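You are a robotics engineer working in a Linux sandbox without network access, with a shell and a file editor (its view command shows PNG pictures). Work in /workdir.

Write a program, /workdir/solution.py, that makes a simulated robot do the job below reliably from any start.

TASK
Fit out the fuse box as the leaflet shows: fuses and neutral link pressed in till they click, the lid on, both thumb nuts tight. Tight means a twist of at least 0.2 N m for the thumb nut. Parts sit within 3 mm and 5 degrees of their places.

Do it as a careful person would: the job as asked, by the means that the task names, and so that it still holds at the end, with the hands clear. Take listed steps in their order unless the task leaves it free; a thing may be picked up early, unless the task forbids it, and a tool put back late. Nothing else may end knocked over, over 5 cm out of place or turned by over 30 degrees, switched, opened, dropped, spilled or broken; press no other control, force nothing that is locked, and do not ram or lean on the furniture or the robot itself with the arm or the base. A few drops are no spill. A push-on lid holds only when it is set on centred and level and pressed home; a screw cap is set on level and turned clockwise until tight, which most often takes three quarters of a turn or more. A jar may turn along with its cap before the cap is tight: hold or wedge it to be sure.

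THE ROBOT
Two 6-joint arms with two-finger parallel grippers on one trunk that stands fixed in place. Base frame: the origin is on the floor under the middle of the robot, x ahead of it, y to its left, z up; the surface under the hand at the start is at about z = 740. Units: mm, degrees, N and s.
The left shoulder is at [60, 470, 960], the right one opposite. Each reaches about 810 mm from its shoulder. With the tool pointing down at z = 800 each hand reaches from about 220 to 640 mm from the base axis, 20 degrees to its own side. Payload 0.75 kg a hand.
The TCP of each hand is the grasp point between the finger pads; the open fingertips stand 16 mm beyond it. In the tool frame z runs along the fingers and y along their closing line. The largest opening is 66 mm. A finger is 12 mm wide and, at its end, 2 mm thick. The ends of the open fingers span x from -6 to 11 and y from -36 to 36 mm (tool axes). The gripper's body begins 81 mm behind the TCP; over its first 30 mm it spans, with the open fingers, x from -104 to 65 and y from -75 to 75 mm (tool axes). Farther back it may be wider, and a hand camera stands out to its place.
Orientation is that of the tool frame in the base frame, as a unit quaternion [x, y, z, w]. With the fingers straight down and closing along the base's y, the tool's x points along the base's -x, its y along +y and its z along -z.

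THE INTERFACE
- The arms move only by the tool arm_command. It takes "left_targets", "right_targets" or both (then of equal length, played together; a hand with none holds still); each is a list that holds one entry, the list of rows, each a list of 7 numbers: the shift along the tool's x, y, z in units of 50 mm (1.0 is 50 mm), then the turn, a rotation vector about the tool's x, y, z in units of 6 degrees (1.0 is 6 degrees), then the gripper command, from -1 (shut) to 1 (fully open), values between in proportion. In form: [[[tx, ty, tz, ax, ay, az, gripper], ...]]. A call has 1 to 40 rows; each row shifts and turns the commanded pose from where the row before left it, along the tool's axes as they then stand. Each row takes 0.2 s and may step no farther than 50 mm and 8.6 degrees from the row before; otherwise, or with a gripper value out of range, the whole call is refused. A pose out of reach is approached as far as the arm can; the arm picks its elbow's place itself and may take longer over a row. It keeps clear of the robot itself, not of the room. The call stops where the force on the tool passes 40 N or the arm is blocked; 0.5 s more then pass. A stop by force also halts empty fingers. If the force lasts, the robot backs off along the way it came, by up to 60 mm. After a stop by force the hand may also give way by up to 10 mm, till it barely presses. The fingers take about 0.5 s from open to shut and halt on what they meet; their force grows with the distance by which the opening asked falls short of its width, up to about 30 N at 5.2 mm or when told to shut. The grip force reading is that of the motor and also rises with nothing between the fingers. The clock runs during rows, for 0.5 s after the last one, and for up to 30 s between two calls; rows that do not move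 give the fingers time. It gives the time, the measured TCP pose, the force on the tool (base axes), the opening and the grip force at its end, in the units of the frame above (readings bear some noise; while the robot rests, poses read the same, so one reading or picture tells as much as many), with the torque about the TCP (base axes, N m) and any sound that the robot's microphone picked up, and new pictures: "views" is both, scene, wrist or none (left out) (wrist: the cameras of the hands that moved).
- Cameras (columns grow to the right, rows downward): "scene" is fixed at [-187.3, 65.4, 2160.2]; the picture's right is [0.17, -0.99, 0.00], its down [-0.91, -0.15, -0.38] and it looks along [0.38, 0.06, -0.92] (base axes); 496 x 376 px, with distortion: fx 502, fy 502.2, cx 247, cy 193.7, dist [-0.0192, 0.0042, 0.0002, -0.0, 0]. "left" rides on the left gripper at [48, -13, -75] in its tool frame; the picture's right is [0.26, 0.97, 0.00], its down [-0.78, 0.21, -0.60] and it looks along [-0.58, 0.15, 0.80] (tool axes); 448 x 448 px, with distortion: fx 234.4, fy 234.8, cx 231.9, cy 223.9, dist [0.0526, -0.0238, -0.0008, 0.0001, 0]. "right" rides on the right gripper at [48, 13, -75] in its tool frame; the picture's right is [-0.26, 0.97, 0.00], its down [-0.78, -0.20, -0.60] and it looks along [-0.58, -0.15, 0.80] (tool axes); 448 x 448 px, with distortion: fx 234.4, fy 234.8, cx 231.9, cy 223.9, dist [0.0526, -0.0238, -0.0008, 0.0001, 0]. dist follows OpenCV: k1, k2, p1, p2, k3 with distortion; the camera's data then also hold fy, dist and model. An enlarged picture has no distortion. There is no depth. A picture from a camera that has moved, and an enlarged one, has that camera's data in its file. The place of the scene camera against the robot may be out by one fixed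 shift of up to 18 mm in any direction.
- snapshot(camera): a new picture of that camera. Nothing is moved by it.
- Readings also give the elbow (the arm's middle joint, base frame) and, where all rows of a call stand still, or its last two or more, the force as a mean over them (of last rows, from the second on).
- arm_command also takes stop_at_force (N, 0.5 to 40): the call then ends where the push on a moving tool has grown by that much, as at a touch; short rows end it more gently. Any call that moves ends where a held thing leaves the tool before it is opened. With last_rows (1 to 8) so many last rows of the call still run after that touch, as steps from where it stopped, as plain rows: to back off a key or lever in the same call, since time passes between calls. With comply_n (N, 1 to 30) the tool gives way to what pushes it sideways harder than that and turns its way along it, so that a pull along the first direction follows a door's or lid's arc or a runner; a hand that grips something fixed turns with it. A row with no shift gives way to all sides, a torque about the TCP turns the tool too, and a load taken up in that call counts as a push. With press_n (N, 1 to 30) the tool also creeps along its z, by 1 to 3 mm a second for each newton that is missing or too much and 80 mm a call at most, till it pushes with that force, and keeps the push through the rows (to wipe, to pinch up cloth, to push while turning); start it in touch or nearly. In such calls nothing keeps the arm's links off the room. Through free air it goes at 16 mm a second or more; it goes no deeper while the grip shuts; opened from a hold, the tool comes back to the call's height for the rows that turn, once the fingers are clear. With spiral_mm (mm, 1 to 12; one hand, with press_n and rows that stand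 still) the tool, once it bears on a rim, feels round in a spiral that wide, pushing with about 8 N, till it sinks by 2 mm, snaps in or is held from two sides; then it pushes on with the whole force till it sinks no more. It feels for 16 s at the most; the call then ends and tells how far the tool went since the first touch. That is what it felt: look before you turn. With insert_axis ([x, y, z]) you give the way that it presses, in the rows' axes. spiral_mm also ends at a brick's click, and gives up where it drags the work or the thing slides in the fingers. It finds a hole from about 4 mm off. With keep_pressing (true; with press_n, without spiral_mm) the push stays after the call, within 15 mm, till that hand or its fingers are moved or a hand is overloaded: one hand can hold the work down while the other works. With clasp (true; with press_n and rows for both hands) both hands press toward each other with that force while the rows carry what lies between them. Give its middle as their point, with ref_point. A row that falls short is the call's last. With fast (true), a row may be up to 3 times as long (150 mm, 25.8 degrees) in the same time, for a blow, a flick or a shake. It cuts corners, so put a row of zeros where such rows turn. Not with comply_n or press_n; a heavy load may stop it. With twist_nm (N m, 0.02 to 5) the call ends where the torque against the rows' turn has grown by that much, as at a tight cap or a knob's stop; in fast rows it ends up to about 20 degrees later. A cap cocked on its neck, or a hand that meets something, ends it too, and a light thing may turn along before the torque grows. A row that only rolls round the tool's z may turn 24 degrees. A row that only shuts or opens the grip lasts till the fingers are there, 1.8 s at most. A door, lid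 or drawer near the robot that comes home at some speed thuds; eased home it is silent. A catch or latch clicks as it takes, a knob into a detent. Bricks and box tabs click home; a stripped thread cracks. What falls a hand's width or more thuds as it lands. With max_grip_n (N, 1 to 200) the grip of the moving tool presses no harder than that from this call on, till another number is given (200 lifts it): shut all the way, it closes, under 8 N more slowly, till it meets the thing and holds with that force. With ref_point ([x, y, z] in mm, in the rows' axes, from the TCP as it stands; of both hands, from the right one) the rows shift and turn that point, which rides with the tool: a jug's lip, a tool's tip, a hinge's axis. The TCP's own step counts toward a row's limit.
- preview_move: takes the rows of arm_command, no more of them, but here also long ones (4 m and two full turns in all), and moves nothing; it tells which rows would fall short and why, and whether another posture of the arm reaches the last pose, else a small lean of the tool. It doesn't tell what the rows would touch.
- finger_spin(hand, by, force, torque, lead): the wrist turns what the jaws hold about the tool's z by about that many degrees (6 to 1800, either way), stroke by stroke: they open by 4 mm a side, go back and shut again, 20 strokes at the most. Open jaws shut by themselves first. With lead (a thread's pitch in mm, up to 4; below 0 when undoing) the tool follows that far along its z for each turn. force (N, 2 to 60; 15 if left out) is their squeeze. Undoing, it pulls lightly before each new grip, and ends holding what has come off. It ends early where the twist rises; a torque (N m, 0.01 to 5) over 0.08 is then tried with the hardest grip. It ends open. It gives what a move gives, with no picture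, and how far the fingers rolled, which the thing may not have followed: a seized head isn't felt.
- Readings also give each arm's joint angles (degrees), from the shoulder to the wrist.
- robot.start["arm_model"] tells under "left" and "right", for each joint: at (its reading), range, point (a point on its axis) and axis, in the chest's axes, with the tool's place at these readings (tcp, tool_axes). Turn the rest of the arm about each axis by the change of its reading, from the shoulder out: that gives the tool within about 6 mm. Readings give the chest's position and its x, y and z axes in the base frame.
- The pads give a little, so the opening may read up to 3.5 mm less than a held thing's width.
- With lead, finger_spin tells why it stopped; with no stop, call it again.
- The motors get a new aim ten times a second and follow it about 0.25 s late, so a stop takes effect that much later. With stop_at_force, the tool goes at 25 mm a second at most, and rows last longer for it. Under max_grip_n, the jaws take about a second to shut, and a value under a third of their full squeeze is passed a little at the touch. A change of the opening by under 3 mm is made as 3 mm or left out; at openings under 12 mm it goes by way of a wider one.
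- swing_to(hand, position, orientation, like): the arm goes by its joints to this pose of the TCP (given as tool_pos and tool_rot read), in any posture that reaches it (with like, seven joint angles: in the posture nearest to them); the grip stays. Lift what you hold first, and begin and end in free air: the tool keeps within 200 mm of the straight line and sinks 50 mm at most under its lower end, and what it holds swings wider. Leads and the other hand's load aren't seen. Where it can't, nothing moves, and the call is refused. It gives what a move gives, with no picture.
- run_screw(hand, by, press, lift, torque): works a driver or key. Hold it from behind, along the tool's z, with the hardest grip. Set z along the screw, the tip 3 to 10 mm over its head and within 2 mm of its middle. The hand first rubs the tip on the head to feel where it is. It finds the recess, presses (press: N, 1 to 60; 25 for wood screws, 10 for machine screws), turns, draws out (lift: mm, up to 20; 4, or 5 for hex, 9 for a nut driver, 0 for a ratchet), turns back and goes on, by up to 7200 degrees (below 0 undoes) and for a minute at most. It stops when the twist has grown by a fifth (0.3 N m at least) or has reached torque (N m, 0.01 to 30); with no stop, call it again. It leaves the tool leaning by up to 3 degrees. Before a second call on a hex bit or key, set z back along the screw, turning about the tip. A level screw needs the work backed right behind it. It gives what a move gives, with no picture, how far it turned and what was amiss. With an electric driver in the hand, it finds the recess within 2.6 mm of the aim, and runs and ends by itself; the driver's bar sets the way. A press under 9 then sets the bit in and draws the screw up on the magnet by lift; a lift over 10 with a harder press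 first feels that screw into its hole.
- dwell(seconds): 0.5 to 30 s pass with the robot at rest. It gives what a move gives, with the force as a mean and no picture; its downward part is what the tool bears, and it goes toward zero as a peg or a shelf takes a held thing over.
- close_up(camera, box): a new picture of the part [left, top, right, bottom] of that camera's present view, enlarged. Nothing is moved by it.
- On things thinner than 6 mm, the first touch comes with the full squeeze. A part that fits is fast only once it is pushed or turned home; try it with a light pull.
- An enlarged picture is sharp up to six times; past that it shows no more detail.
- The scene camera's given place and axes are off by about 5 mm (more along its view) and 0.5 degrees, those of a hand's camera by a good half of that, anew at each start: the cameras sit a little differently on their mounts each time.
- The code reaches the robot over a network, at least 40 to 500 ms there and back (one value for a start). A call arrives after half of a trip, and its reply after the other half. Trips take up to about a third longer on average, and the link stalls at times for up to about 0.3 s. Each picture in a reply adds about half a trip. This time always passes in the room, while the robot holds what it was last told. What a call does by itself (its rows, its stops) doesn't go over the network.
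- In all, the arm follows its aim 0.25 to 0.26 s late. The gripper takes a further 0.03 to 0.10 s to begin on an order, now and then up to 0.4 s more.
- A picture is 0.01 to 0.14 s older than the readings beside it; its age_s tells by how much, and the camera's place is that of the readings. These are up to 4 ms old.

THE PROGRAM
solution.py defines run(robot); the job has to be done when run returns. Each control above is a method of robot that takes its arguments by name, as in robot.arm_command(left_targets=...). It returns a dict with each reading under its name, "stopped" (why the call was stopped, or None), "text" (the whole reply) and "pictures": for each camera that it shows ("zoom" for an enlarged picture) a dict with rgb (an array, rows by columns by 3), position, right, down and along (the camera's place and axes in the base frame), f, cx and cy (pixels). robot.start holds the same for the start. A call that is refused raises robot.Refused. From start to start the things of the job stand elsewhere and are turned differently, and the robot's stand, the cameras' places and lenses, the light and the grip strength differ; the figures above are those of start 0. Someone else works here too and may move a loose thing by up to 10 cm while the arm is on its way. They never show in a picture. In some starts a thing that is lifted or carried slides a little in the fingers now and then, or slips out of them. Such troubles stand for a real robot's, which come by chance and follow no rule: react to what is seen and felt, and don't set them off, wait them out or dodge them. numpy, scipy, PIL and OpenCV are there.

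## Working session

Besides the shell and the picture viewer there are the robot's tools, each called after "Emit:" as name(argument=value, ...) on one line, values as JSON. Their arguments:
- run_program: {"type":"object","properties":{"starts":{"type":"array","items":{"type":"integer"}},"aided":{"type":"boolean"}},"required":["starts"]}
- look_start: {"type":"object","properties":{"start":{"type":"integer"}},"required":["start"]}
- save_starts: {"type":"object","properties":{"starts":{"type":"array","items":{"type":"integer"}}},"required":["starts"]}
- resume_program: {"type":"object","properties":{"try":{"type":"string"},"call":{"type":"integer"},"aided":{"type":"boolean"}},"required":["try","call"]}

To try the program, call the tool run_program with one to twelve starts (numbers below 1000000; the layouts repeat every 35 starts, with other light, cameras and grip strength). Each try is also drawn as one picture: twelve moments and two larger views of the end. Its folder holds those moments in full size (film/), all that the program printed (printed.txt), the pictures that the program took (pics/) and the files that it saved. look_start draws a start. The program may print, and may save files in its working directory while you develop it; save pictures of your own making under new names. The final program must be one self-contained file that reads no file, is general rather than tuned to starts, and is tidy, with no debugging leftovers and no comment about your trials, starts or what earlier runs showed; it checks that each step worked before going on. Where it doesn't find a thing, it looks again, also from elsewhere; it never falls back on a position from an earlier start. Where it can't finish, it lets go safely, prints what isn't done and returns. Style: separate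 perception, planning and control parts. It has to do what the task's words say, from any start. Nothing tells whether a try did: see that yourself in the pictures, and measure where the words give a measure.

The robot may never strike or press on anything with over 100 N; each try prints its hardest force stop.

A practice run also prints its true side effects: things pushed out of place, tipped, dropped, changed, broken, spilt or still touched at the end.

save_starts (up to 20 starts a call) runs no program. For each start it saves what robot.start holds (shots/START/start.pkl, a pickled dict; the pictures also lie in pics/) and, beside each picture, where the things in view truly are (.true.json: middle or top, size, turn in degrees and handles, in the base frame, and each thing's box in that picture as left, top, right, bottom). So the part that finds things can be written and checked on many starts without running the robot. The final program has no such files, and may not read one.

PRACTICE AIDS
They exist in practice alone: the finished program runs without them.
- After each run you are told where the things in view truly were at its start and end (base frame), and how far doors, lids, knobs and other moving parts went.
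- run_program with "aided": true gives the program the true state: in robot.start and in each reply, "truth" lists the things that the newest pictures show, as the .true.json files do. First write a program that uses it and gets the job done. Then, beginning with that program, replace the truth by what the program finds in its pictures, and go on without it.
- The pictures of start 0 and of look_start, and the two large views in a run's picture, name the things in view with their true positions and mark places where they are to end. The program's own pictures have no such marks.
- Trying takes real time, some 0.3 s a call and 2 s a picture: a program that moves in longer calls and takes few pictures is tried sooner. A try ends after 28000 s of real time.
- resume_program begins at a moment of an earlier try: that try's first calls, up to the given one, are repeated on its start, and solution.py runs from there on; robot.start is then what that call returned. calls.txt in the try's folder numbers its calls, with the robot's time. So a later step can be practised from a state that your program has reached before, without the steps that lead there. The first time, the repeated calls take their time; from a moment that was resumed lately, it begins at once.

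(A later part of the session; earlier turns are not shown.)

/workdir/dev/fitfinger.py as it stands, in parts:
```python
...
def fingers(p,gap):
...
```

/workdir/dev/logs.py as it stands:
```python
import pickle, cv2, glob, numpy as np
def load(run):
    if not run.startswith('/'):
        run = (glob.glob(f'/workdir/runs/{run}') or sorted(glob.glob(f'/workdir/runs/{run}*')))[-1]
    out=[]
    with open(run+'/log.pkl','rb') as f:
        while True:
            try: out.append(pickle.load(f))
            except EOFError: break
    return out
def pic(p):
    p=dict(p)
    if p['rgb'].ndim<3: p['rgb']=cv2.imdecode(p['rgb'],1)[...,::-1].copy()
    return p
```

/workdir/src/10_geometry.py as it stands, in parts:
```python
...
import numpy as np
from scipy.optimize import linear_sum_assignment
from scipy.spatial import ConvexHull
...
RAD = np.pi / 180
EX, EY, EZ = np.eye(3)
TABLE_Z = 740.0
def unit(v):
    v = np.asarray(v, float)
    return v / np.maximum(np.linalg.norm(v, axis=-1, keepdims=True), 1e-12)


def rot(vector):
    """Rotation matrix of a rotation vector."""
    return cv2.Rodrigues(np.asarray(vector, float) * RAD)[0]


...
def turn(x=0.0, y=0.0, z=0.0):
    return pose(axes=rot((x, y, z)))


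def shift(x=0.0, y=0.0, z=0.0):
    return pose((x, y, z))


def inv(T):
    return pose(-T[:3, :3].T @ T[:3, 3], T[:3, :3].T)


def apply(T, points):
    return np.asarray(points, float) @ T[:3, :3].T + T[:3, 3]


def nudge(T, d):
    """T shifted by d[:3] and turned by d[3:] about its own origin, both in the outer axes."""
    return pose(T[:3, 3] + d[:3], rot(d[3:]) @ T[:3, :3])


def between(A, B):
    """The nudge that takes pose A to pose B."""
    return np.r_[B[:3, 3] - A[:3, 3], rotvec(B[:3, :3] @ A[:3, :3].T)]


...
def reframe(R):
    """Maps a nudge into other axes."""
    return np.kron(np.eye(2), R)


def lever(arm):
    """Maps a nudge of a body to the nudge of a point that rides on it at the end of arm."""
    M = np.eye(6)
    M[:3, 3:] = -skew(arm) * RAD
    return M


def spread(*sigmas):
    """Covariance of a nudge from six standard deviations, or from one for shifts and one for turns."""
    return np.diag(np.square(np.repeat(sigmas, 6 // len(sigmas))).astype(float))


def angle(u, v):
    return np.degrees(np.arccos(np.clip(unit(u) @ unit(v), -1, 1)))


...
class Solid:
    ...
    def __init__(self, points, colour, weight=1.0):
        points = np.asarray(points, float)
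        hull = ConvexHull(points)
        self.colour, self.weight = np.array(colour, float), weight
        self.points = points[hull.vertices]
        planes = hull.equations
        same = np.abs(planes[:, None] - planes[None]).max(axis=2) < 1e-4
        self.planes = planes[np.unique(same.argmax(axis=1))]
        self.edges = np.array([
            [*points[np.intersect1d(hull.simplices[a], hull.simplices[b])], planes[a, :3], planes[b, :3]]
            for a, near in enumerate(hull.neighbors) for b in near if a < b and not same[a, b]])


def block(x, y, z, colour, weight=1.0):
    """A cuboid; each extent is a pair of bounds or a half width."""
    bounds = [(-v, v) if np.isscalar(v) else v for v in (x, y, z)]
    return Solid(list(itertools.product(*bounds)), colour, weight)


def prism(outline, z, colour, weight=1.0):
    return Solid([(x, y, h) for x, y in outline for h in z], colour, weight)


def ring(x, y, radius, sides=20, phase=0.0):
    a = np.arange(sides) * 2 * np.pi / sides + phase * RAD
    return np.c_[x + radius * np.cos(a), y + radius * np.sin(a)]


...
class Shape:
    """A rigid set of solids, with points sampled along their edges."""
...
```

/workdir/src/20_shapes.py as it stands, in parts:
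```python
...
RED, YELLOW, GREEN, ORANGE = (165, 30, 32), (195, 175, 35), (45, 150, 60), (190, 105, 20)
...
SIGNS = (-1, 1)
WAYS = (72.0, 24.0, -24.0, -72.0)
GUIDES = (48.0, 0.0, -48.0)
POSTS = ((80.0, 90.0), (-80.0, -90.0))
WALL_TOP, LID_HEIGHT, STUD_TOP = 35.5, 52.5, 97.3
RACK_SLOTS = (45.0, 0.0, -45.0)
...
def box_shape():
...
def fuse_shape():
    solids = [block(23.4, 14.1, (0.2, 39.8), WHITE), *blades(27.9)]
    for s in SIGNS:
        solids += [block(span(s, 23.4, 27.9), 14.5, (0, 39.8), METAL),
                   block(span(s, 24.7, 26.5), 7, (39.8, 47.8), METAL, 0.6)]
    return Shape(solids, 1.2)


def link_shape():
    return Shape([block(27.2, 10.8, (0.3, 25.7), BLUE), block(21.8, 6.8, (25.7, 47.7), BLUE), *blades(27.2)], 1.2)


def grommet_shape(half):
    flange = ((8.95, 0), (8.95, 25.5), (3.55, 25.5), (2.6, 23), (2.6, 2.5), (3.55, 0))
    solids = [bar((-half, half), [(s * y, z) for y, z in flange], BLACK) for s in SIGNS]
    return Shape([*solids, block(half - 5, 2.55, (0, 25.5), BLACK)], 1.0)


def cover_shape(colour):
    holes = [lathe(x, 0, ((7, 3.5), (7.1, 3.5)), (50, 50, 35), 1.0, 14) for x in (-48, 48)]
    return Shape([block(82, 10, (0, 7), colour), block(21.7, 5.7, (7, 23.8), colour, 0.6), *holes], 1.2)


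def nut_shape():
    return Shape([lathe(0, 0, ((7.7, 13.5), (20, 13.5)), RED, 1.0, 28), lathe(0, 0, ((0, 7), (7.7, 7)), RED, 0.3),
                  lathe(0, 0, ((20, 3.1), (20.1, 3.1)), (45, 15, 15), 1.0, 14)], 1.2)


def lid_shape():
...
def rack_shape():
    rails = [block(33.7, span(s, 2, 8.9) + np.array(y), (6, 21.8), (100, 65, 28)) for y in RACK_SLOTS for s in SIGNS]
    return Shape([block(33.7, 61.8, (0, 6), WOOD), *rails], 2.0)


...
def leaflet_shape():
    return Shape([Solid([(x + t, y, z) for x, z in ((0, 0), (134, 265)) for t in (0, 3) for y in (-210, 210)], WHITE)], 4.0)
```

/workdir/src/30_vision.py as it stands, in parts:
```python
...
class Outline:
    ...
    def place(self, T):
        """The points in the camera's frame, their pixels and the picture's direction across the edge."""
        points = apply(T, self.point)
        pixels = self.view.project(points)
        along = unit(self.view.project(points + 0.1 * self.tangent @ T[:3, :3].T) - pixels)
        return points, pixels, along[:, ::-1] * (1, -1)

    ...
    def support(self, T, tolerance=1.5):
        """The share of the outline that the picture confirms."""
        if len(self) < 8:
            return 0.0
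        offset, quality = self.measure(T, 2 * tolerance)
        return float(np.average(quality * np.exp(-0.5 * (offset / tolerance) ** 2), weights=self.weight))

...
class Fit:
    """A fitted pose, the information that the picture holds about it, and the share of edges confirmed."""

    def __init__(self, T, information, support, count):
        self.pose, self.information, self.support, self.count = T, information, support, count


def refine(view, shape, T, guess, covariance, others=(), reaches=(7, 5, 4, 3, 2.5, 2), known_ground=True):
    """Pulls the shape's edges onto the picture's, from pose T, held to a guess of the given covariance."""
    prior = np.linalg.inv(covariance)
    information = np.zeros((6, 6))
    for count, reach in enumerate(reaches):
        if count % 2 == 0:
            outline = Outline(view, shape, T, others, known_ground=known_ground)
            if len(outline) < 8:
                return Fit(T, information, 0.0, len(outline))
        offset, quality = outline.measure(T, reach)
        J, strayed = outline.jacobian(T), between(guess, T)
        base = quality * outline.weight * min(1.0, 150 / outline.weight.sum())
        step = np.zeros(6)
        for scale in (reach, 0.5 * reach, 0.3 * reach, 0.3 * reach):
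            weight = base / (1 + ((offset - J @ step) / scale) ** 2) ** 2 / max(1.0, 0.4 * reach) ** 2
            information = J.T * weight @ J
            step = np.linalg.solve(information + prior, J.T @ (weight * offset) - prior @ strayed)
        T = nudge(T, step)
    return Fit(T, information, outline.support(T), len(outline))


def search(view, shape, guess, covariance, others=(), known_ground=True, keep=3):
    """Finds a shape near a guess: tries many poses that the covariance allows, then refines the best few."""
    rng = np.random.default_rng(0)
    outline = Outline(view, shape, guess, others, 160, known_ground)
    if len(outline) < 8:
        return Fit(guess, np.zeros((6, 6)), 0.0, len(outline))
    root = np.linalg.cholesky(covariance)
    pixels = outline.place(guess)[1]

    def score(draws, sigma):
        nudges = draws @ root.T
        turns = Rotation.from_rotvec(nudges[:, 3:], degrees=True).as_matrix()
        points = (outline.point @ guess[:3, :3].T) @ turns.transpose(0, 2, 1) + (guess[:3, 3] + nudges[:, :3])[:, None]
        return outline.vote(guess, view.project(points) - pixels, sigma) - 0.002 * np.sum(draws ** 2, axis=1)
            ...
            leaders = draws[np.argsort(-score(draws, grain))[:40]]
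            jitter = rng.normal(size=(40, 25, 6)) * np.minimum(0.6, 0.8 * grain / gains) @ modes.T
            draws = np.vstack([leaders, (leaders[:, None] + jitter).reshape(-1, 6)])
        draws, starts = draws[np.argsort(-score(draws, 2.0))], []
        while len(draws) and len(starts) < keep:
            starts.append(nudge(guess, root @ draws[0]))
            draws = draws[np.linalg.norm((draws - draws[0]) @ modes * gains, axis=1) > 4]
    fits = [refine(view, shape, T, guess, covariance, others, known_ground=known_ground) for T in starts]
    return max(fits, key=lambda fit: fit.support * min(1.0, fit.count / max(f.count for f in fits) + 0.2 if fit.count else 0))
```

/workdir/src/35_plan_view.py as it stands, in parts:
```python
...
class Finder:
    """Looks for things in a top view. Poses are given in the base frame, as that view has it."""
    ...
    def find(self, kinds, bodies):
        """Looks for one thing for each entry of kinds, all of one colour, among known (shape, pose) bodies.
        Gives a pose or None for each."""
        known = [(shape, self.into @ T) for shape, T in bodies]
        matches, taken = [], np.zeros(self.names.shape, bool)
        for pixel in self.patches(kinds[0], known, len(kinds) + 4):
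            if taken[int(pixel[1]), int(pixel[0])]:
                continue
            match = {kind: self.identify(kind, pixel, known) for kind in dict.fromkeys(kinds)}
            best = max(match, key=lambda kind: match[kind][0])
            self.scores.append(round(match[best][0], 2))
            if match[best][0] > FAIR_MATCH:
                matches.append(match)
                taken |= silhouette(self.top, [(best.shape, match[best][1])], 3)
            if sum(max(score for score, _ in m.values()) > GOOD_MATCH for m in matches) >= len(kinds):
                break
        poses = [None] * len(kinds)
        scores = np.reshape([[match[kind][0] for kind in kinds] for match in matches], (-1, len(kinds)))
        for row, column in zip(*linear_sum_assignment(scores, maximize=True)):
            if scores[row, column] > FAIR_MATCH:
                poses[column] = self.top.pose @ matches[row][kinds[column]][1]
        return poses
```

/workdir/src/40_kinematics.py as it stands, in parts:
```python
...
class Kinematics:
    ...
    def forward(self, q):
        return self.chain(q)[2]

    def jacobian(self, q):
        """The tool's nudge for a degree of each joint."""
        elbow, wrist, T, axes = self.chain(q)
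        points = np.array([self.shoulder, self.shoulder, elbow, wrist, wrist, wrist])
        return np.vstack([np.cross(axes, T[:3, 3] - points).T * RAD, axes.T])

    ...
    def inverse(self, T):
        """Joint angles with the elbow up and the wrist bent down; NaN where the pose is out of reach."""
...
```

Emit:
run_program(starts=[0])

```text
start 0: the program ran to its end; ended at 134 s after 80 calls; force stops 0; side effects: none; picture: runs/008_start0/film.png
truly, at the start (base frame, mm): wide grommet middle [249.0, 221.0, 753.0], turned 95.0 degrees; narrow grommet middle [536.0, 386.0, 753.0], turned -31.0 degrees; narrow grommet middle [240.0, 114.0, 753.0], turned -75.0 degrees; partition middle [513.0, 58.0, 779.0], turned -90.0 degrees; partition middle [513.0, 13.0, 779.0], turned -90.0 degrees; partition middle [513.0, -29.0, 779.0], turned -90.0 degrees; terminal cover middle [346.0, -277.0, 752.0], turned -4.0 degrees; terminal cover middle [243.0, 390.0, 752.0], turned 118.0 degrees; box lid middle [548.0, 611.0, 778.0], turned -94.0 degrees; blade fuse middle [419.0, -23.0, 754.0], turned -17.0 degrees; blade fuse middle [343.0, 57.0, 754.0], turned -168.0 degrees; blade fuse middle [315.0, -29.0, 754.0], turned 89.0 degrees; neutral link middle [291.0, -120.0, 751.0], turned 144.0 degrees; thumb nut middle [492.0, -103.0, 750.0], turned 29.0 degrees; thumb nut middle [504.0, -196.0, 750.0], turned -104.0 degrees; leaflet middle [714.0, 134.0, 873.0], turned -91.0 degrees
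truly, at the end (base frame, mm): wide grommet middle [249.0, 221.0, 753.0], turned 95.0 degrees; narrow grommet middle [536.0, 386.0, 753.0], turned -31.0 degrees; narrow grommet middle [240.0, 114.0, 753.0], turned -75.0 degrees; partition middle [513.0, 58.0, 779.0], turned -90.0 degrees; partition middle [513.0, 13.0, 779.0], turned -90.0 degrees; partition middle [513.0, -29.0, 779.0], turned -90.0 degrees; terminal cover middle [346.0, -277.0, 752.0], turned -4.0 degrees; terminal cover middle [243.0, 390.0, 752.0], turned 118.0 degrees; box lid middle [548.0, 611.0, 778.0], turned -94.0 degrees; blade fuse middle [419.0, -23.0, 754.0], turned -17.0 degrees; blade fuse middle [343.0, 57.0, 754.0], turned -168.0 degrees; blade fuse middle [315.0, -29.0, 754.0], turned 89.0 degrees; neutral link middle [291.0, -120.0, 751.0], turned 144.0 degrees; thumb nut middle [492.0, -103.0, 750.0], turned 29.0 degrees; thumb nut middle [504.0, -196.0, 750.0], turned -104.0 degrees; leaflet middle [714.0, 134.0, 873.0], turned -91.0 degrees
.  -0.   0.  -0. ]
(0, 0, -15) [0.6 0.2 5.8] [ 0.1 -0.  -0.  -0.   0.  -0. ]
(0, 0, -20) [-1.  -0.9  8.7] [ 0.1 -0.  -0.1 -0.   0.  -0. ]
(0, 0, -25) [-1.6 -0.9  9.4] [ 0.1 -0.  -0.1 -0.   0.  -0. ]
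(0, 0, -30) [ 5.5  1.  15.5] [ 0.2  -0.   -0.3   0.11  0.    0.  ]
(0, 0, -20) [-0.7 -0.6  8. ] [ 0.1  -0.   -0.1   0.11  0.    0.  ]
(6, 0, -20) [-0.1 -0.5  8. ] [ 0.1 -0.  -0.1 -0.   0.  -0. ]
(-6, 0, -20) [4.5 1.8 5.1] [ 0.   -0.   -0.    0.11  0.    0.  ]
(0, 6, -20) [-1.6 -2.6  6.7] [ 0.    0.1  -0.    0.11  0.    0.  ]
(0, -6, -20) [7.9 4.3 8.7] [ 0.1  -0.   -0.1  -0.    0.    0.11]
(0, 0, -10) [0.4 0.7 1.7] [ 0.    0.1   0.1  -0.    0.    0.11]
(0, 0, -2) [ 2.5  1.1 -0.3] [ 0.    0.1   0.2  -0.11 -0.11 -0.  ]
touch [ 520.1 -348.9  758.8]
(0, 0, -5) [-0.5 -1.8  1.3] [-0.1  0.1  0.1  0.  -0.   0. ]
(0, 0, -10) [-0.8 -1.8  3. ] [-0.1  0.1  0.1  0.  -0.   0. ]
(0, 0, -15) [2.3 0.2 4.7] [-0.1   0.1   0.1   0.01 -0.03 -0.11]
(0, 0, -20) [-2.5 -3.4  6.8] [-0.1   0.    0.    0.01 -0.03 -0.11]
(0, 0, -25) [ 1.6 -1.7  9.5] [ 0.4  -0.2  -0.4   0.26  0.2  -0.14]
(0, 0, -30) [ 7.7  3.3 13.1] [ 0.4  -0.2  -0.5   0.48  0.09 -0.08]
(0, 0, -20) [ 0.8 -0.9  7.6] [ 0.3  -0.2  -0.4   0.48  0.09 -0.08]
(6, 0, -20) [-1.7 -1.2  7.3] [ 0.3  -0.2  -0.3   0.39  0.06 -0.2 ]
(-6, 0, -20) [ 4.4 -0.1  7.3] [ 0.3  -0.2  -0.4   0.39  0.06 -0.2 ]
(0, 6, -20) [ 2.  -2.2  7.6] [ 0.3  -0.1  -0.3   0.39  0.06 -0.2 ]
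(0, -6, -20) [4.9 2.1 6.2] [ 0.2  -0.3  -0.3   0.42 -0.1  -0.39]
(0, 0, -10) [-4.9 -3.4  2.7] [-0.6  -0.2   0.    0.29  0.04 -0.33]
(0, 0, -2) [-4.2 -3.2  0.2] [-0.9   0.3   0.4   0.18  0.14 -0.37]
touch [ 521.6 -349.9  752.8]
(0, 0, -5) [-1.4 -0.3  1.3] [-0.1   0.   -0.    0.    0.04 -0.16]
(0, 0, -10) [-3.9  0.3  3.3] [-0.1   0.   -0.   -0.02 -0.06  0.23]
(0, 0, -15) [ 0.3 -2.1  6.6] [-0.    0.   -0.1  -0.02 -0.06  0.23]
(0, 0, -20) [ 0.6 -0.2  8.3] [-0.   -0.1  -0.1  -0.1  -0.14  0.21]
(0, 0, -25) [-1.6  1.3 10.3] [-0.   -0.1  -0.1  -0.16 -0.08  0.31]
(0, 0, -30) [ 1.2 -0.1 12.9] [-0.   -0.1  -0.2  -0.16 -0.08  0.31]
(0, 0, -20) [-3.3  0.6  8.1] [-0.   -0.1  -0.1  -0.26 -0.14  0.21]
(6, 0, -20) [-8.8  1.   7.3] [-0.    0.   -0.   -0.33 -0.06  0.23]
(-6, 0, -20) [8.5 0.9 6.5] [-0.    0.   -0.   -0.26  0.01  0.26]
(0, 6, -20) [ 4.2 -1.   6.8] [-0.    0.1  -0.   -0.26  0.01  0.26]
(0, -6, -20) [-3.5  2.6  7.1] [-0.1  -0.1  -0.   -0.26  0.01  0.26]
(0, 0, -10) [-6.2  0.5  3.5] [-0.1   0.    0.1  -0.33 -0.06  0.23]
(0, 0, -2) [ 0.3 -0.7 -0.2] [-0.    0.1   0.2  -0.33 -0.06  0.23]
```

```bash
cd /workdir; cat > dev/t9.py <<'E'
from core import *
log=load('008_start0'); K=Kinematics(log[0][3],'right')
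N=[kw for n,nm,kw,r in log if nm=='note:press']
lag=np.array([k['lag'] for k in N]); tau=np.array([-(K.jacobian(k['q'])[:3].T@k['force']/RAD/1000+K.jacobian(k['q'])[3:].T@np.array(k['torque'])) for k in N])
for j in range(6):
    print(j,'lag',lag[:,j].round(2)); print('  tau',tau[:,j].round(2))
print(np.array([k['torque'] for k in N]).T)
E
python3 dev/t9.py
```

```text
0 lag [-0.    0.    0.    0.    0.    0.05  0.05 -0.14  0.19  0.59 -0.55 -0.01 -0.07 -0.02 -0.02 -0.02 -0.01  0.16  0.21  0.21  0.03  0.32  0.71 -0.39  0.09  0.   -0.   -0.01
 -0.01 -0.02 -0.04 -0.04 -0.08 -0.27  0.05  0.45 -0.63 -0.12 -0.14]
  tau [-0.46  0.15  0.01  0.31  0.19  0.21  0.22  0.28 -0.29  0.97 -0.91 -0.23 -0.16  0.64  0.59  0.25  1.05  0.96 -0.41  0.29  0.3   0.42  1.21 -0.32  0.79  0.92  0.08 -0.47
  0.93  0.29 -0.67  0.07 -0.47 -1.39  0.57  0.8  -1.47 -0.81  0.2 ]
1 lag [0.27 0.51 0.77 1.02 1.28 1.52 1.04 0.89 1.19 1.02 1.06 0.53 0.17 0.27 0.53 0.77 1.01 1.21 1.58 1.1  0.93 1.15 0.98 1.13 0.62 0.19 0.29 0.5  0.73 1.04 1.26 1.51 1.08
 0.93 1.15 1.01 1.04 0.58 0.17]
  tau [ 1.54  2.04  2.83  3.91  4.36  8.29  3.8   3.47  3.62  2.96  5.7   1.15  0.25  0.47  1.14  2.48  2.56  4.4   7.47  3.68  2.89  4.27  3.49  3.95  0.22 -0.85  0.39  0.82
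  2.88  4.05  4.61  6.09  3.22  1.7   4.84  3.9   2.68  0.54 -0.19]
2 lag [ 0.15  0.32  0.47  0.61  0.76  0.9   0.58  0.33  0.83  0.48  0.69  0.3  -0.02  0.12  0.25  0.42  0.54  0.86  0.78  0.49  0.33  0.83  0.46  0.64  0.16  0.09  0.06  0.31
  0.47  0.53  0.76  0.9   0.53  0.32  0.97  0.67  0.67  0.3   0.11]
  tau [ 1.48  1.29  1.54  1.57  1.75  5.55  1.7   1.49  3.28  0.92  5.21  0.84  0.83 -0.08  0.12  1.67  0.18  2.12  5.64  1.83  0.7   3.11  1.71  3.32 -1.49 -1.81 -0.18 -0.69
  1.27  2.09  1.77  3.09  0.62 -1.67  4.73  2.94  0.31 -1.43 -0.09]
3 lag [ 0.    0.    0.    0.01  0.01 -0.14 -0.14 -0.14  0.    0.4  -0.53  0.    0.18  0.23  0.47  0.68  0.93  0.75  1.01  0.53  0.11  1.02  0.81  0.4   0.14 -0.35 -0.26 -0.36
 -0.57 -0.75 -0.81 -1.03 -0.57 -0.17 -0.67  0.   -0.88  0.02  0.37]
  tau [-0.21 -0.04 -0.06  0.06  0.09  0.05  0.06 -0.02 -0.07  0.42 -0.47 -0.13 -0.15  0.24  0.36  0.68  0.61  1.26  1.67  0.92  0.53  1.27  1.14  0.85 -0.06 -0.34 -0.03 -0.09
 -0.3  -0.74 -0.93 -0.96 -0.59 -0.17 -1.11 -0.55 -0.78 -0.01  0.17]
4 lag [-0.01 -0.01 -0.01  0.01  0.01  0.06  0.05 -0.46  0.52 -0.07  0.13 -0.01  0.1  -0.12 -0.23 -0.38 -0.47 -0.52 -0.3  -0.08 -0.53  0.05 -0.61  0.16 -0.13 -0.24 -0.02 -0.23
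 -0.32 -0.27 -0.46 -0.54 -0.2  -0.71  0.02 -0.24 -0.59 -0.11  0.01]
  tau [ 0.34  0.13  0.07 -0.22 -0.1   0.9   0.   -0.33  1.18 -0.21  1.53  0.34  0.39 -0.24 -0.41 -0.12 -0.95 -0.77  0.4  -0.26 -0.83  0.27 -0.68  0.59 -1.02 -0.84 -0.17 -0.72
 -0.36 -0.15 -0.7  -0.54 -0.81 -1.83  1.22  0.35 -1.05 -1.08 -0.09]
5 lag [ 0.    0.    0.    0.    0.    0.14  0.14  0.    0.14  0.13  0.12  0.1  -0.19 -0.01 -0.01 -0.09 -0.1   0.38  0.3   0.3   0.18  0.17  0.18 -0.16 -0.06  0.04 -0.11  0.17
  0.17  0.17  0.08  0.09 -0.01 -0.2  -0.2  -0.2  -0.17 -0.2  -0.23]
  tau [-0.01 -0.05 -0.03 -0.02  0.03 -0.01 -0.03 -0.06  0.01  0.03 -0.12 -0.04 -0.04  0.04  0.08  0.01  0.08  0.08  0.    0.13  0.08  0.07  0.13 -0.06  0.06 -0.02 -0.05 -0.08
 -0.07 -0.08 -0.04  0.02 -0.11 -0.06  0.05  0.08 -0.09 -0.04  0.06]
[[ 0.    0.03  0.03  0.03  0.07 -0.04  0.02  0.    0.04 -0.04  0.03  0.08  0.04  0.08  0.03 -0.15  0.08 -0.28 -0.19  0.04 -0.09  0.02 -0.22  0.08  0.11  0.15 -0.01
  -0.03  0.15  0.07  0.1   0.09  0.03  0.02  0.01  0.05  0.12  0.    0.03]
 [ 0.26  0.12  0.07  0.   -0.24  0.23 -0.16  0.3  -0.21 -0.24  0.24 -0.21  0.17 -0.1  -0.06  0.05 -0.16 -0.01  0.22 -0.1   0.03 -0.12  0.08  0.03 -0.13 -0.04 -0.08
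  -0.09  0.25 -0.06 -0.13  0.17 -0.12 -0.11 -0.04  0.13 -0.07 -0.19  0.15]
 [-0.01 -0.05 -0.03 -0.02  0.03 -0.01 -0.03 -0.06  0.01  0.03 -0.12 -0.04 -0.04  0.13  0.14 -0.06  0.21  0.02 -0.18  0.22  0.05  0.16  0.04 -0.06  0.18  0.04 -0.11
  -0.14  0.07 -0.13 -0.12  0.12 -0.2  -0.13  0.03  0.17 -0.15 -0.16  0.16]]
```

```bash
cd /workdir
python3 - <<'E'
s=open('/workdir/src/10_geometry.py').read()
s=s.replace('from scipy.optimize','from scipy.linalg import block_diag\nfrom scipy.optimize')
s=s.replace('''            for a, near in enumerate(hull.neighbors) for b in near if a < b and not same[a, b]])
''','''            for a, near in enumerate(hull.neighbors) for b in near if a < b and not same[a, b]])

    def distance(self, points):
        """At least how far points lie outside; below zero inside."""
        return (points @ self.planes[:, :3].T + self.planes[:, 3]).max(axis=-1)

    def skin(self, pitch):
        """The corners, and points about a pitch apart all over the surface."""
        points = [self.points]
        for a, b, c in self.points[ConvexHull(self.points).simplices]:
            count = int(3 * max(map(np.linalg.norm, (b - a, c - a, c - b))) / pitch) + 1
            u, v = np.array([(i, j) for i in range(count + 1) for j in range(count + 1 - i)]).T[..., None] / count
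            points.append(a + u * (b - a) + v * (c - a))
        points = np.vstack(points)
        first = np.unique(np.round(points / pitch), axis=0, return_index=True)[1]
        return points[np.union1d(first, np.arange(len(self.points)))]
''')
open('/workdir/src/10_geometry.py','w').write(s)

s=open('/workdir/src/30_vision.py').read()
s=s.replace('''    """A fitted pose, the information that the picture holds about it, and the share of edges confirmed."""

    def __init__(self, T, information, support, count):
        self.pose, self.information, self.support, self.count = T, information, support, count
''','''    """A fitted pose with the number of edge points in sight and the share of them that is confirmed.
    The picture's own say about a nudge from that pose is given as information and pull."""

    def __init__(self, T, count, support=0.0, information=np.zeros((6, 6)), pull=np.zeros(6)):
        self.pose, self.count, self.support, self.information, self.pull = T, count, support, information, pull
''')
s=s.replace('''    information = np.zeros((6, 6))
    for count''','''    for count''')
s=s.replace("return Fit(T, information, 0.0, len(outline))","return Fit(T, len(outline))")
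s=s.replace("return Fit(T, information, outline.support(T), len(outline))","return Fit(T, len(outline), outline.support(T), information, J.T @ (weight * (offset - J @ step)))")
s=s.replace("return Fit(guess, np.zeros((6, 6)), 0.0, len(outline))","return Fit(guess, len(outline))")
s=s.replace('''    return max(fits, key=lambda fit: fit.support * min(1.0, fit.count / max(f.count for f in fits) + 0.2 if fit.count else 0))''','''    most = max(1, *(fit.count for fit in fits))
    return max(fits, key=lambda fit: fit.support * min(1.0, fit.count / most + 0.2))''')
open('/workdir/src/30_vision.py','w').write(s)

s=open('/workdir/src/35_plan_view.py').read()
s=s.replace("            self.scores.append(round(match[best][0], 2))\n","")
open('/workdir/src/35_plan_view.py','w').write(s)
E
cat > src/25_kinds.py <<'E'


# =====================================================================================
# The kinds of things: how they lie, how they are found and held, and where they belong.
# =====================================================================================

TIP = np.array([3.5, 0.0, 16.0])


class Grip:
    """The tool's pose in a thing's frame and the width between the fingers. Only a grip that fits may
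    be used to put the thing into the box."""

    def __init__(self, T, width, cost, fits):
        self.pose, self.width, self.cost, self.fits = T, width, cost, fits
        self.to_take, self.to_leave = min(width + 14, 66), min(max(width + 7, 14), 66)


def pinch(axis, width, tips, leans, way_in=-EZ, cost=0.0, fits=True, tip=TIP):
    """Grips that close along an axis with the fingertips at given points, leaning about that axis."""
    grips = []
    for point, lean, sign in itertools.product(tips, leans, SIGNS):
        z = rot(lean * axis) @ way_in
        R = np.c_[np.cross(sign * axis, z), sign * axis, z]
        grips.append(Grip(pose(point - R @ tip, R), width, cost, fits))
    return grips


class Kind:
    """mark is a patch to look for: its colour's name, its middle, its radius and how far off it may seem.
    rests are turns that leave the thing lying on a table, each with the headings to be told apart.
    twins are the headings at which it is the same again."""

    def __init__(self, name, shape, mark, rests, grips=(), twins=(0, 180)):
        self.name, self.shape, self.grips = name, shape, grips
        self.colour, self.mark, self.mark_radius, self.slack = mark
        self.twins = [turn(z=a) for a in twins]
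        self.rests = [(self.grounded(T), headings) for T, headings in rests]

    def grounded(self, T):
        """The pose raised or lowered till the thing just touches the plane z = 0."""
        return shift(z=-apply(T, self.shape.points)[:, 2].min()) @ T

    def settled(self, T):
        """The pose on the table that a thing falls into from T."""
        ups = [(rest @ twin)[2, :3] for rest, _ in self.rests for twin in self.twins]
        up = T[:3, :3] @ max(ups, key=lambda up: up @ T[2, :3])
        return shift(z=TABLE_Z) @ self.grounded(nudge(T, np.r_[0, 0, 0, unit(np.cross(up, EZ)) * angle(up, EZ)]))


UPRIGHT, ON_SIDE = turn(), turn(x=90)
HALF_ROUND, ALL_ROUND, FACING = range(0, 180, 12), range(0, 360, 12), range(-30, 31, 5)
LEANS = (-50, -40, -30, -20, -10, 0, 10, 20, 30, 40, 50)
SLANTS = (40, 45, 50)


def sideways(width, height):
    """Grips from foot to top on a thing that lies on its side."""
    return [grip for s in SIGNS for grip in pinch(EZ, width, [(0, 0, height)], LEANS[1::2], s * EY, 1.0, False)]


def grommet_kind(name, half):
    return Kind(name, grommet_shape(half), ("black", (0, 0, 13), 12, 12), [(UPRIGHT, HALF_ROUND)],
                pinch(EY, 17.9, [(0, 0, 13)], LEANS) + pinch(EY, 17.9, [(0, 0, 18)], LEANS, cost=1.5)
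                + pinch(EX, 2 * half, [(0, 0, 12)], LEANS[1::2], cost=3.0, fits=False))


def cover_kind(name, colour):
    return Kind(name + " cover", cover_shape(colour), (name, (0, 0, 12), 35, 24), [(UPRIGHT, range(0, 180, 5))],
                pinch(EX, 43.4, [(0, 0, 12)], LEANS) + pinch(EY, 11.4, [(0, 0, 12)], LEANS)
                + pinch(EY, 11.4, [(-14, 0, 12), (14, 0, 12)], LEANS, cost=2.0))


BOX = Kind("fuse box", box_shape(), ("brown", (0, 0, 30), 55, 40), [(UPRIGHT, FACING)])
LEAFLET = Kind("leaflet", leaflet_shape(), ("pale", (40, 0, 80), 70, 130), [(UPRIGHT, FACING)])
RACK = Kind("rack", rack_shape(), ("brown", (0, 0, 25), 35, 25), [(UPRIGHT, FACING)])
WIDE_GROMMET, NARROW_GROMMET = grommet_kind("wide grommet", 27), grommet_kind("narrow grommet", 19)
FUSE = Kind("fuse", fuse_shape(), ("pale", (0, 0, 20), 16, 12), [(UPRIGHT, HALF_ROUND), (ON_SIDE, ALL_ROUND)],
            pinch(EY, 28.2, [(0, 0, 23)], LEANS) + pinch(EY, 28.2, [(0, 0, 28)], LEANS, cost=1.0) + sideways(39.6, 20)
            + [grip for s in SIGNS for grip in pinch(-s * EX, 55.8, [(0, 5.5 * s, 28.5)], SLANTS, fits=False)])
LINK = Kind("neutral link", link_shape(), ("blue", (0, 0, 22), 16, 9), [(UPRIGHT, HALF_ROUND), (ON_SIDE, ALL_ROUND)],
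            pinch(EY, 13.6, [(0, 0, 31)], LEANS) + pinch(EX, 43.6, [(0, 0, 35)], (*LEANS, -45, 45), cost=0.5)
            + sideways(47.4, 24))
PARTITION = Kind("partition", Shape([block(44, 1.5, (0, 66), ORANGE)], 1.2), ("brown", (0, 0, 33), 25, 12),
                 [(ON_SIDE, HALF_ROUND)], pinch(EY, 3, [(0, 0, 53)], LEANS)
                 + pinch(EY, 3, [(-15, 0, 53), (15, 0, 53)], LEANS, cost=1.0)
                 + pinch(EY, 3, [(-28, 0, 51), (28, 0, 51)], (*LEANS, -60, 60), cost=2.0, fits=False))
GREEN_COVER, YELLOW_COVER = cover_kind("green", GREEN), cover_kind("yellow", YELLOW)
LID = Kind("lid", lid_shape(), ("yellow", (-51, 0, 52.5), 8, 4), [(UPRIGHT, range(0, 360, 5))],
           pinch(EX, 13.6, [(0, 0, 60)], LEANS[1:-1]), twins=[0])
NUT = Kind("thumb nut", nut_shape(), ("red", (0, 0, 14), 9, 4), [(UPRIGHT, [0])],
           [grip for axis in (rot(a * EZ) @ EY for a in range(0, 180, 30))
            for grip in pinch(axis, 27, [(0, 0, 5)], [0], tip=TIP * EZ)
            + pinch(axis, 27, [(0, 0, 10)], (-45, -30, -15, 15, 30, 45), cost=1.0, fits=False)], range(0, 360, 30))


class Seat:
    """A place in the box for one thing. entry is how high above it the thing first has to fit."""

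    def __init__(self, name, kind, T, entry):
        self.name, self.kind, self.pose, self.entry = name, kind, T, entry


ACROSS = turn(z=90)
STEPS = (
    [Seat("far left grommet", NARROW_GROMMET, shift(93.05, 30, 10) @ ACROSS, 25.5),
     Seat("far right grommet", NARROW_GROMMET, shift(93.05, -34, 10) @ ACROSS, 25.5),
     Seat("near grommet", WIDE_GROMMET, shift(-93.05, 0, 10) @ ACROSS, 25.5)],
    [*(Seat(f"fuse L{k + 1}", FUSE, shift(0, y, 15.2), 27.5) for k, y in enumerate(WAYS[:3])),
     Seat("neutral link", LINK, shift(0, WAYS[3], 15.2), 27.5)],
    [Seat(f"partition {k + 1}", PARTITION, shift(0, y, 6), 22) for k, y in enumerate(GUIDES)],
    [Seat("green cover", GREEN_COVER, shift(58, 0, 29.9) @ ACROSS, 13.2),
     Seat("yellow cover", YELLOW_COVER, shift(-58, 0, 29.9) @ ACROSS, 13.2)],
    [Seat("lid", LID, shift(z=WALL_TOP), 12.5)],
    [Seat(name + " thumb nut", NUT, shift(x, y, WALL_TOP + LID_HEIGHT), STUD_TOP - WALL_TOP - LID_HEIGHT)
     for name, (x, y) in zip(("far", "near"), POSTS)],
)
E
cat > src/50_world.py <<'E'


# =====================================================================================
# Perception, third layer: one Kalman filter over the poses of tools, cameras and things.
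# =====================================================================================

class Belief:
    """The joint covariance of the nudges by which all frames may be wrong."""

    def __init__(self):
        self.covariance = np.zeros((0, 0))
        self.frames = []

    def admit(self, frame, covariance):
        first = len(self.covariance)
        self.covariance = block_diag(self.covariance, covariance)
        self.frames.append(frame)
        return slice(first, len(self.covariance))

    def rewrite(self, rows, slopes, noise):
        """Replaces some of the errors by a linear function of all of them, plus fresh noise."""
        cross = slopes @ self.covariance
        self.covariance[rows], self.covariance[:, rows] = cross, cross.T
        self.covariance[rows, rows] = cross @ slopes.T + noise

    def learn(self, slopes, information, pull):
        """Takes in a measurement, in information form, of the nudge that slopes describes."""
        cross = self.covariance @ slopes.T
        gain = cross @ np.linalg.inv(np.eye(6) + information @ slopes @ cross)
        narrowed = self.covariance - gain @ information @ cross.T
        self.covariance = (narrowed + narrowed.T) / 2
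        for frame in self.frames:
            frame.correct(gain[frame.rows] @ pull)


class Frame:
    """A pose on a parent frame; without a parent it is given in the base frame."""

    def __init__(self, belief, local, covariance, parent=None):
        self.belief, self.local, self.parent = belief, local, parent
        self.rows = belief.admit(self, covariance)

    @property
    def pose(self):
        return self.local if self.parent is None else self.parent.pose @ self.local

    def slopes(self):
        """The nudge of the pose, in base axes, for each error in the belief."""
        J = np.zeros((6, len(self.belief.covariance)))
        if self.parent is None:
            J[:, self.rows] = np.eye(6)
            return J
        R = self.parent.pose[:3, :3]
        J[:, self.rows] = reframe(R)
        return J + lever(R @ self.local[:3, 3]) @ self.parent.slopes()

    def seen_from(self, other):
        """The pose in another frame, and its slopes."""
        if other is None:
            return self.pose, self.slopes()
        A, B = other.pose, self.pose
        return inv(A) @ B, reframe(A[:3, :3].T) @ (self.slopes() - lever(B[:3, 3] - A[:3, 3]) @ other.slopes())

    def correct(self, change):
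        self.local = nudge(self.local, change)

    def ride(self, parent):
        """Changes the parent and keeps the pose."""
        self.local, slopes = self.seen_from(parent)
        self.parent = parent
        self.belief.rewrite(self.rows, slopes, 0)

    def put(self, parent, local, covariance):
        """Forgets what was known and starts afresh."""
        self.parent, self.local = parent, local
        self.belief.rewrite(self.rows, np.zeros((6, len(self.belief.covariance))), covariance)

    def doubt(self, covariance):
        self.belief.covariance[self.rows, self.rows] += covariance


class Tool(Frame):
    """Where a hand truly is: the motors' readings with an offset for each joint, and a small remainder
    that changes from place to place."""

    REMAINDER = spread(0.8, 0.2)

    def __init__(self, belief, kinematics, posture):
        self.kinematics, self.posture, self.known_at = kinematics, posture, kinematics.forward(posture)
        self.offsets, self.remainder = np.zeros(6), np.zeros(6)
        super().__init__(belief, None, block_diag(spread(0.6, 0.9, 1.2, 1.5, 2.5, 1.5), self.REMAINDER))

    @property
    def pose(self):
        return nudge(self.kinematics.forward(self.posture + self.offsets), self.remainder)

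    def slopes(self):
        J = np.zeros((6, len(self.belief.covariance)))
        J[:, self.rows] = np.c_[self.kinematics.jacobian(self.posture + self.offsets), np.eye(6)]
        return J

    def correct(self, change):
        self.offsets, self.remainder = self.offsets + change[:6], self.remainder + change[6:]

    def read(self, posture):
        """Takes a new reading; the farther the hand has gone, the less is known of the remainder."""
        self.posture, T = posture, self.kinematics.forward(posture)
        distance = np.linalg.norm(between(self.known_at, T) * (1, 1, 1, 3, 3, 3))
        if distance > 10:
            kept = np.exp(-(distance / 130) ** 2)
            rows = slice(self.rows.start + 6, self.rows.stop)
            self.belief.rewrite(rows, kept * np.eye(len(self.belief.covariance))[rows], (1 - kept ** 2) * self.REMAINDER)
            self.remainder, self.known_at = kept * self.remainder, T

    def reading_for(self, T):
        """The posture that the motors have to read for the hand to be truly at T."""
        return self.kinematics.inverse(nudge(T, -self.remainder)) - self.offsets


class Thing(Frame):
    def __init__(self, belief, kind):
        super().__init__(belief, np.eye(4), np.zeros((6, 6)))
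        self.kind, self.shape = kind, kind.shape
        self.known, self.seat = False, None

    def rest(self):
        """Takes in that the thing lies on the table."""
        information = np.diag(np.square([0, 0, 1 / 0.3, 1 / 0.15, 1 / 0.15, 0]))
        self.belief.learn(self.slopes(), information, information @ between(self.pose, self.kind.settled(self.pose)))
        self.local = self.kind.settled(self.local)


SEARCH_ORDER = ([LEAFLET], [RACK], [BOX], [GREEN_COVER], [YELLOW_COVER], [LID], [LINK], [NUT] * 2, [FUSE] * 3,
                [WIDE_GROMMET, NARROW_GROMMET, NARROW_GROMMET])
SEEN, FEW_POINTS = 0.4, 25


class World:
    def __init__(self):
        self.belief = Belief()
        self.groups = [[Thing(self.belief, kind) for kind in kinds] for kinds in SEARCH_ORDER]
        self.things = sum(self.groups, []) + [Thing(self.belief, PARTITION) for _ in RACK_SLOTS]
        self.box, self.rack = self.all(BOX)[0], self.all(RACK)[0]
        self.overhead = Frame(self.belief, np.eye(4), np.zeros((6, 6)))
        self.table = None

    def all(self, kind):
        return [thing for thing in self.things if thing.kind is kind]

    def bodies(self, but=()):
        return [(thing.shape, thing.pose) for thing in self.things if thing.known and thing not in but]

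    def match(self, view, camera, frame, shape, others, leeway=np.zeros((6, 6))):
        """Looks for a frame's shape in a picture. leeway is a covariance by which it may have moved."""
        guess, slopes = frame.seen_from(camera)
        own = slopes[:, frame.rows][:, :6]
        covariance = 2.5 * slopes @ self.belief.covariance @ slopes.T + own @ leeway @ own.T + spread(0.7, 0.5)
        into = inv(camera.pose)
        return search(view, shape, guess, covariance, [(other, into @ T) for other, T in others])

    def accept(self, view, camera, frame, shape, fit):
        """Lets the filter learn from a fit, which can be no truer than the shape that was fitted."""
        middle = apply(fit.pose, shape.centre)
        distance, ray = np.linalg.norm(middle), unit(middle)
        flaw = 0.25 / shape.radius
        floor = spread(0.15 + 0.4 * distance / view.f, flaw / RAD)
        floor[:3, :3] += np.outer(ray, ray) * (flaw * distance) ** 2
        arm = lever(fit.pose[:3, 3] - middle)
        soften = np.linalg.inv(np.eye(6) + fit.information @ arm @ floor @ arm.T)
        guess, slopes = frame.seen_from(camera)
        information = soften @ fit.information
        self.belief.learn(slopes, information, information @ between(guess, fit.pose) + soften @ fit.pull)

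    def observe(self, view, camera, thing, hands=(), leeway=None):
        """Updates a thing from a picture. True if it was seen, False if it is missing, None if it is out
        of sight. With a leeway it is also taken where it has shifted to."""
        others = self.bodies(but=[thing]) + list(hands)
        fit = self.match(view, camera, thing, thing.shape, others)
        if leeway is not None and fit.count >= FEW_POINTS and fit.support < 0.62:
            moved = self.match(view, camera, thing, thing.shape, others, leeway)
            if moved.count >= FEW_POINTS and moved.support > max(SEEN, fit.support + 0.05):
                thing.doubt(leeway)
                fit = moved
        if fit.count < FEW_POINTS:
            return None
        if fit.support >= SEEN:
            self.accept(view, camera, thing, thing.shape, fit)
        return fit.support >= SEEN

    def discover(self, top, camera, seen_by):
        """Finds the things that aren't known in a top view. The view was taken by camera, or made from
        its picture; seen_by is the view's own pose."""
        top.pose = seen_by
        finder = Finder(top)
        for group in self.groups:
            missing = [thing for thing in group if not thing.known]
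            for thing, T in zip(missing, finder.find([t.kind for t in missing], self.bodies()) if missing else ()):
                if T is not None:
                    self.spot(thing, camera, inv(camera.pose) @ T)
        return finder

    def spot(self, thing, camera, local):
        """Takes in a thing that was found on the table, at a pose in the camera's frame."""
        ray = unit(local[:3, 3])
        covariance = spread(1.5, 3.0)
        covariance[:3, :3] += np.outer(ray, ray) * 200.0 ** 2
        thing.put(camera, local, covariance)
        thing.ride(None)
        thing.rest()
        thing.known = True
        if thing is self.rack:
            for partition, y in zip(self.all(PARTITION), RACK_SLOTS):
                if not partition.known and partition.parent is None:
                    partition.put(thing, shift(0, y, 6), spread(1.5, 0.7, 0.3, 3, 0.3, 0.7))
                    partition.known = True
E
```

```text
(no output)
```

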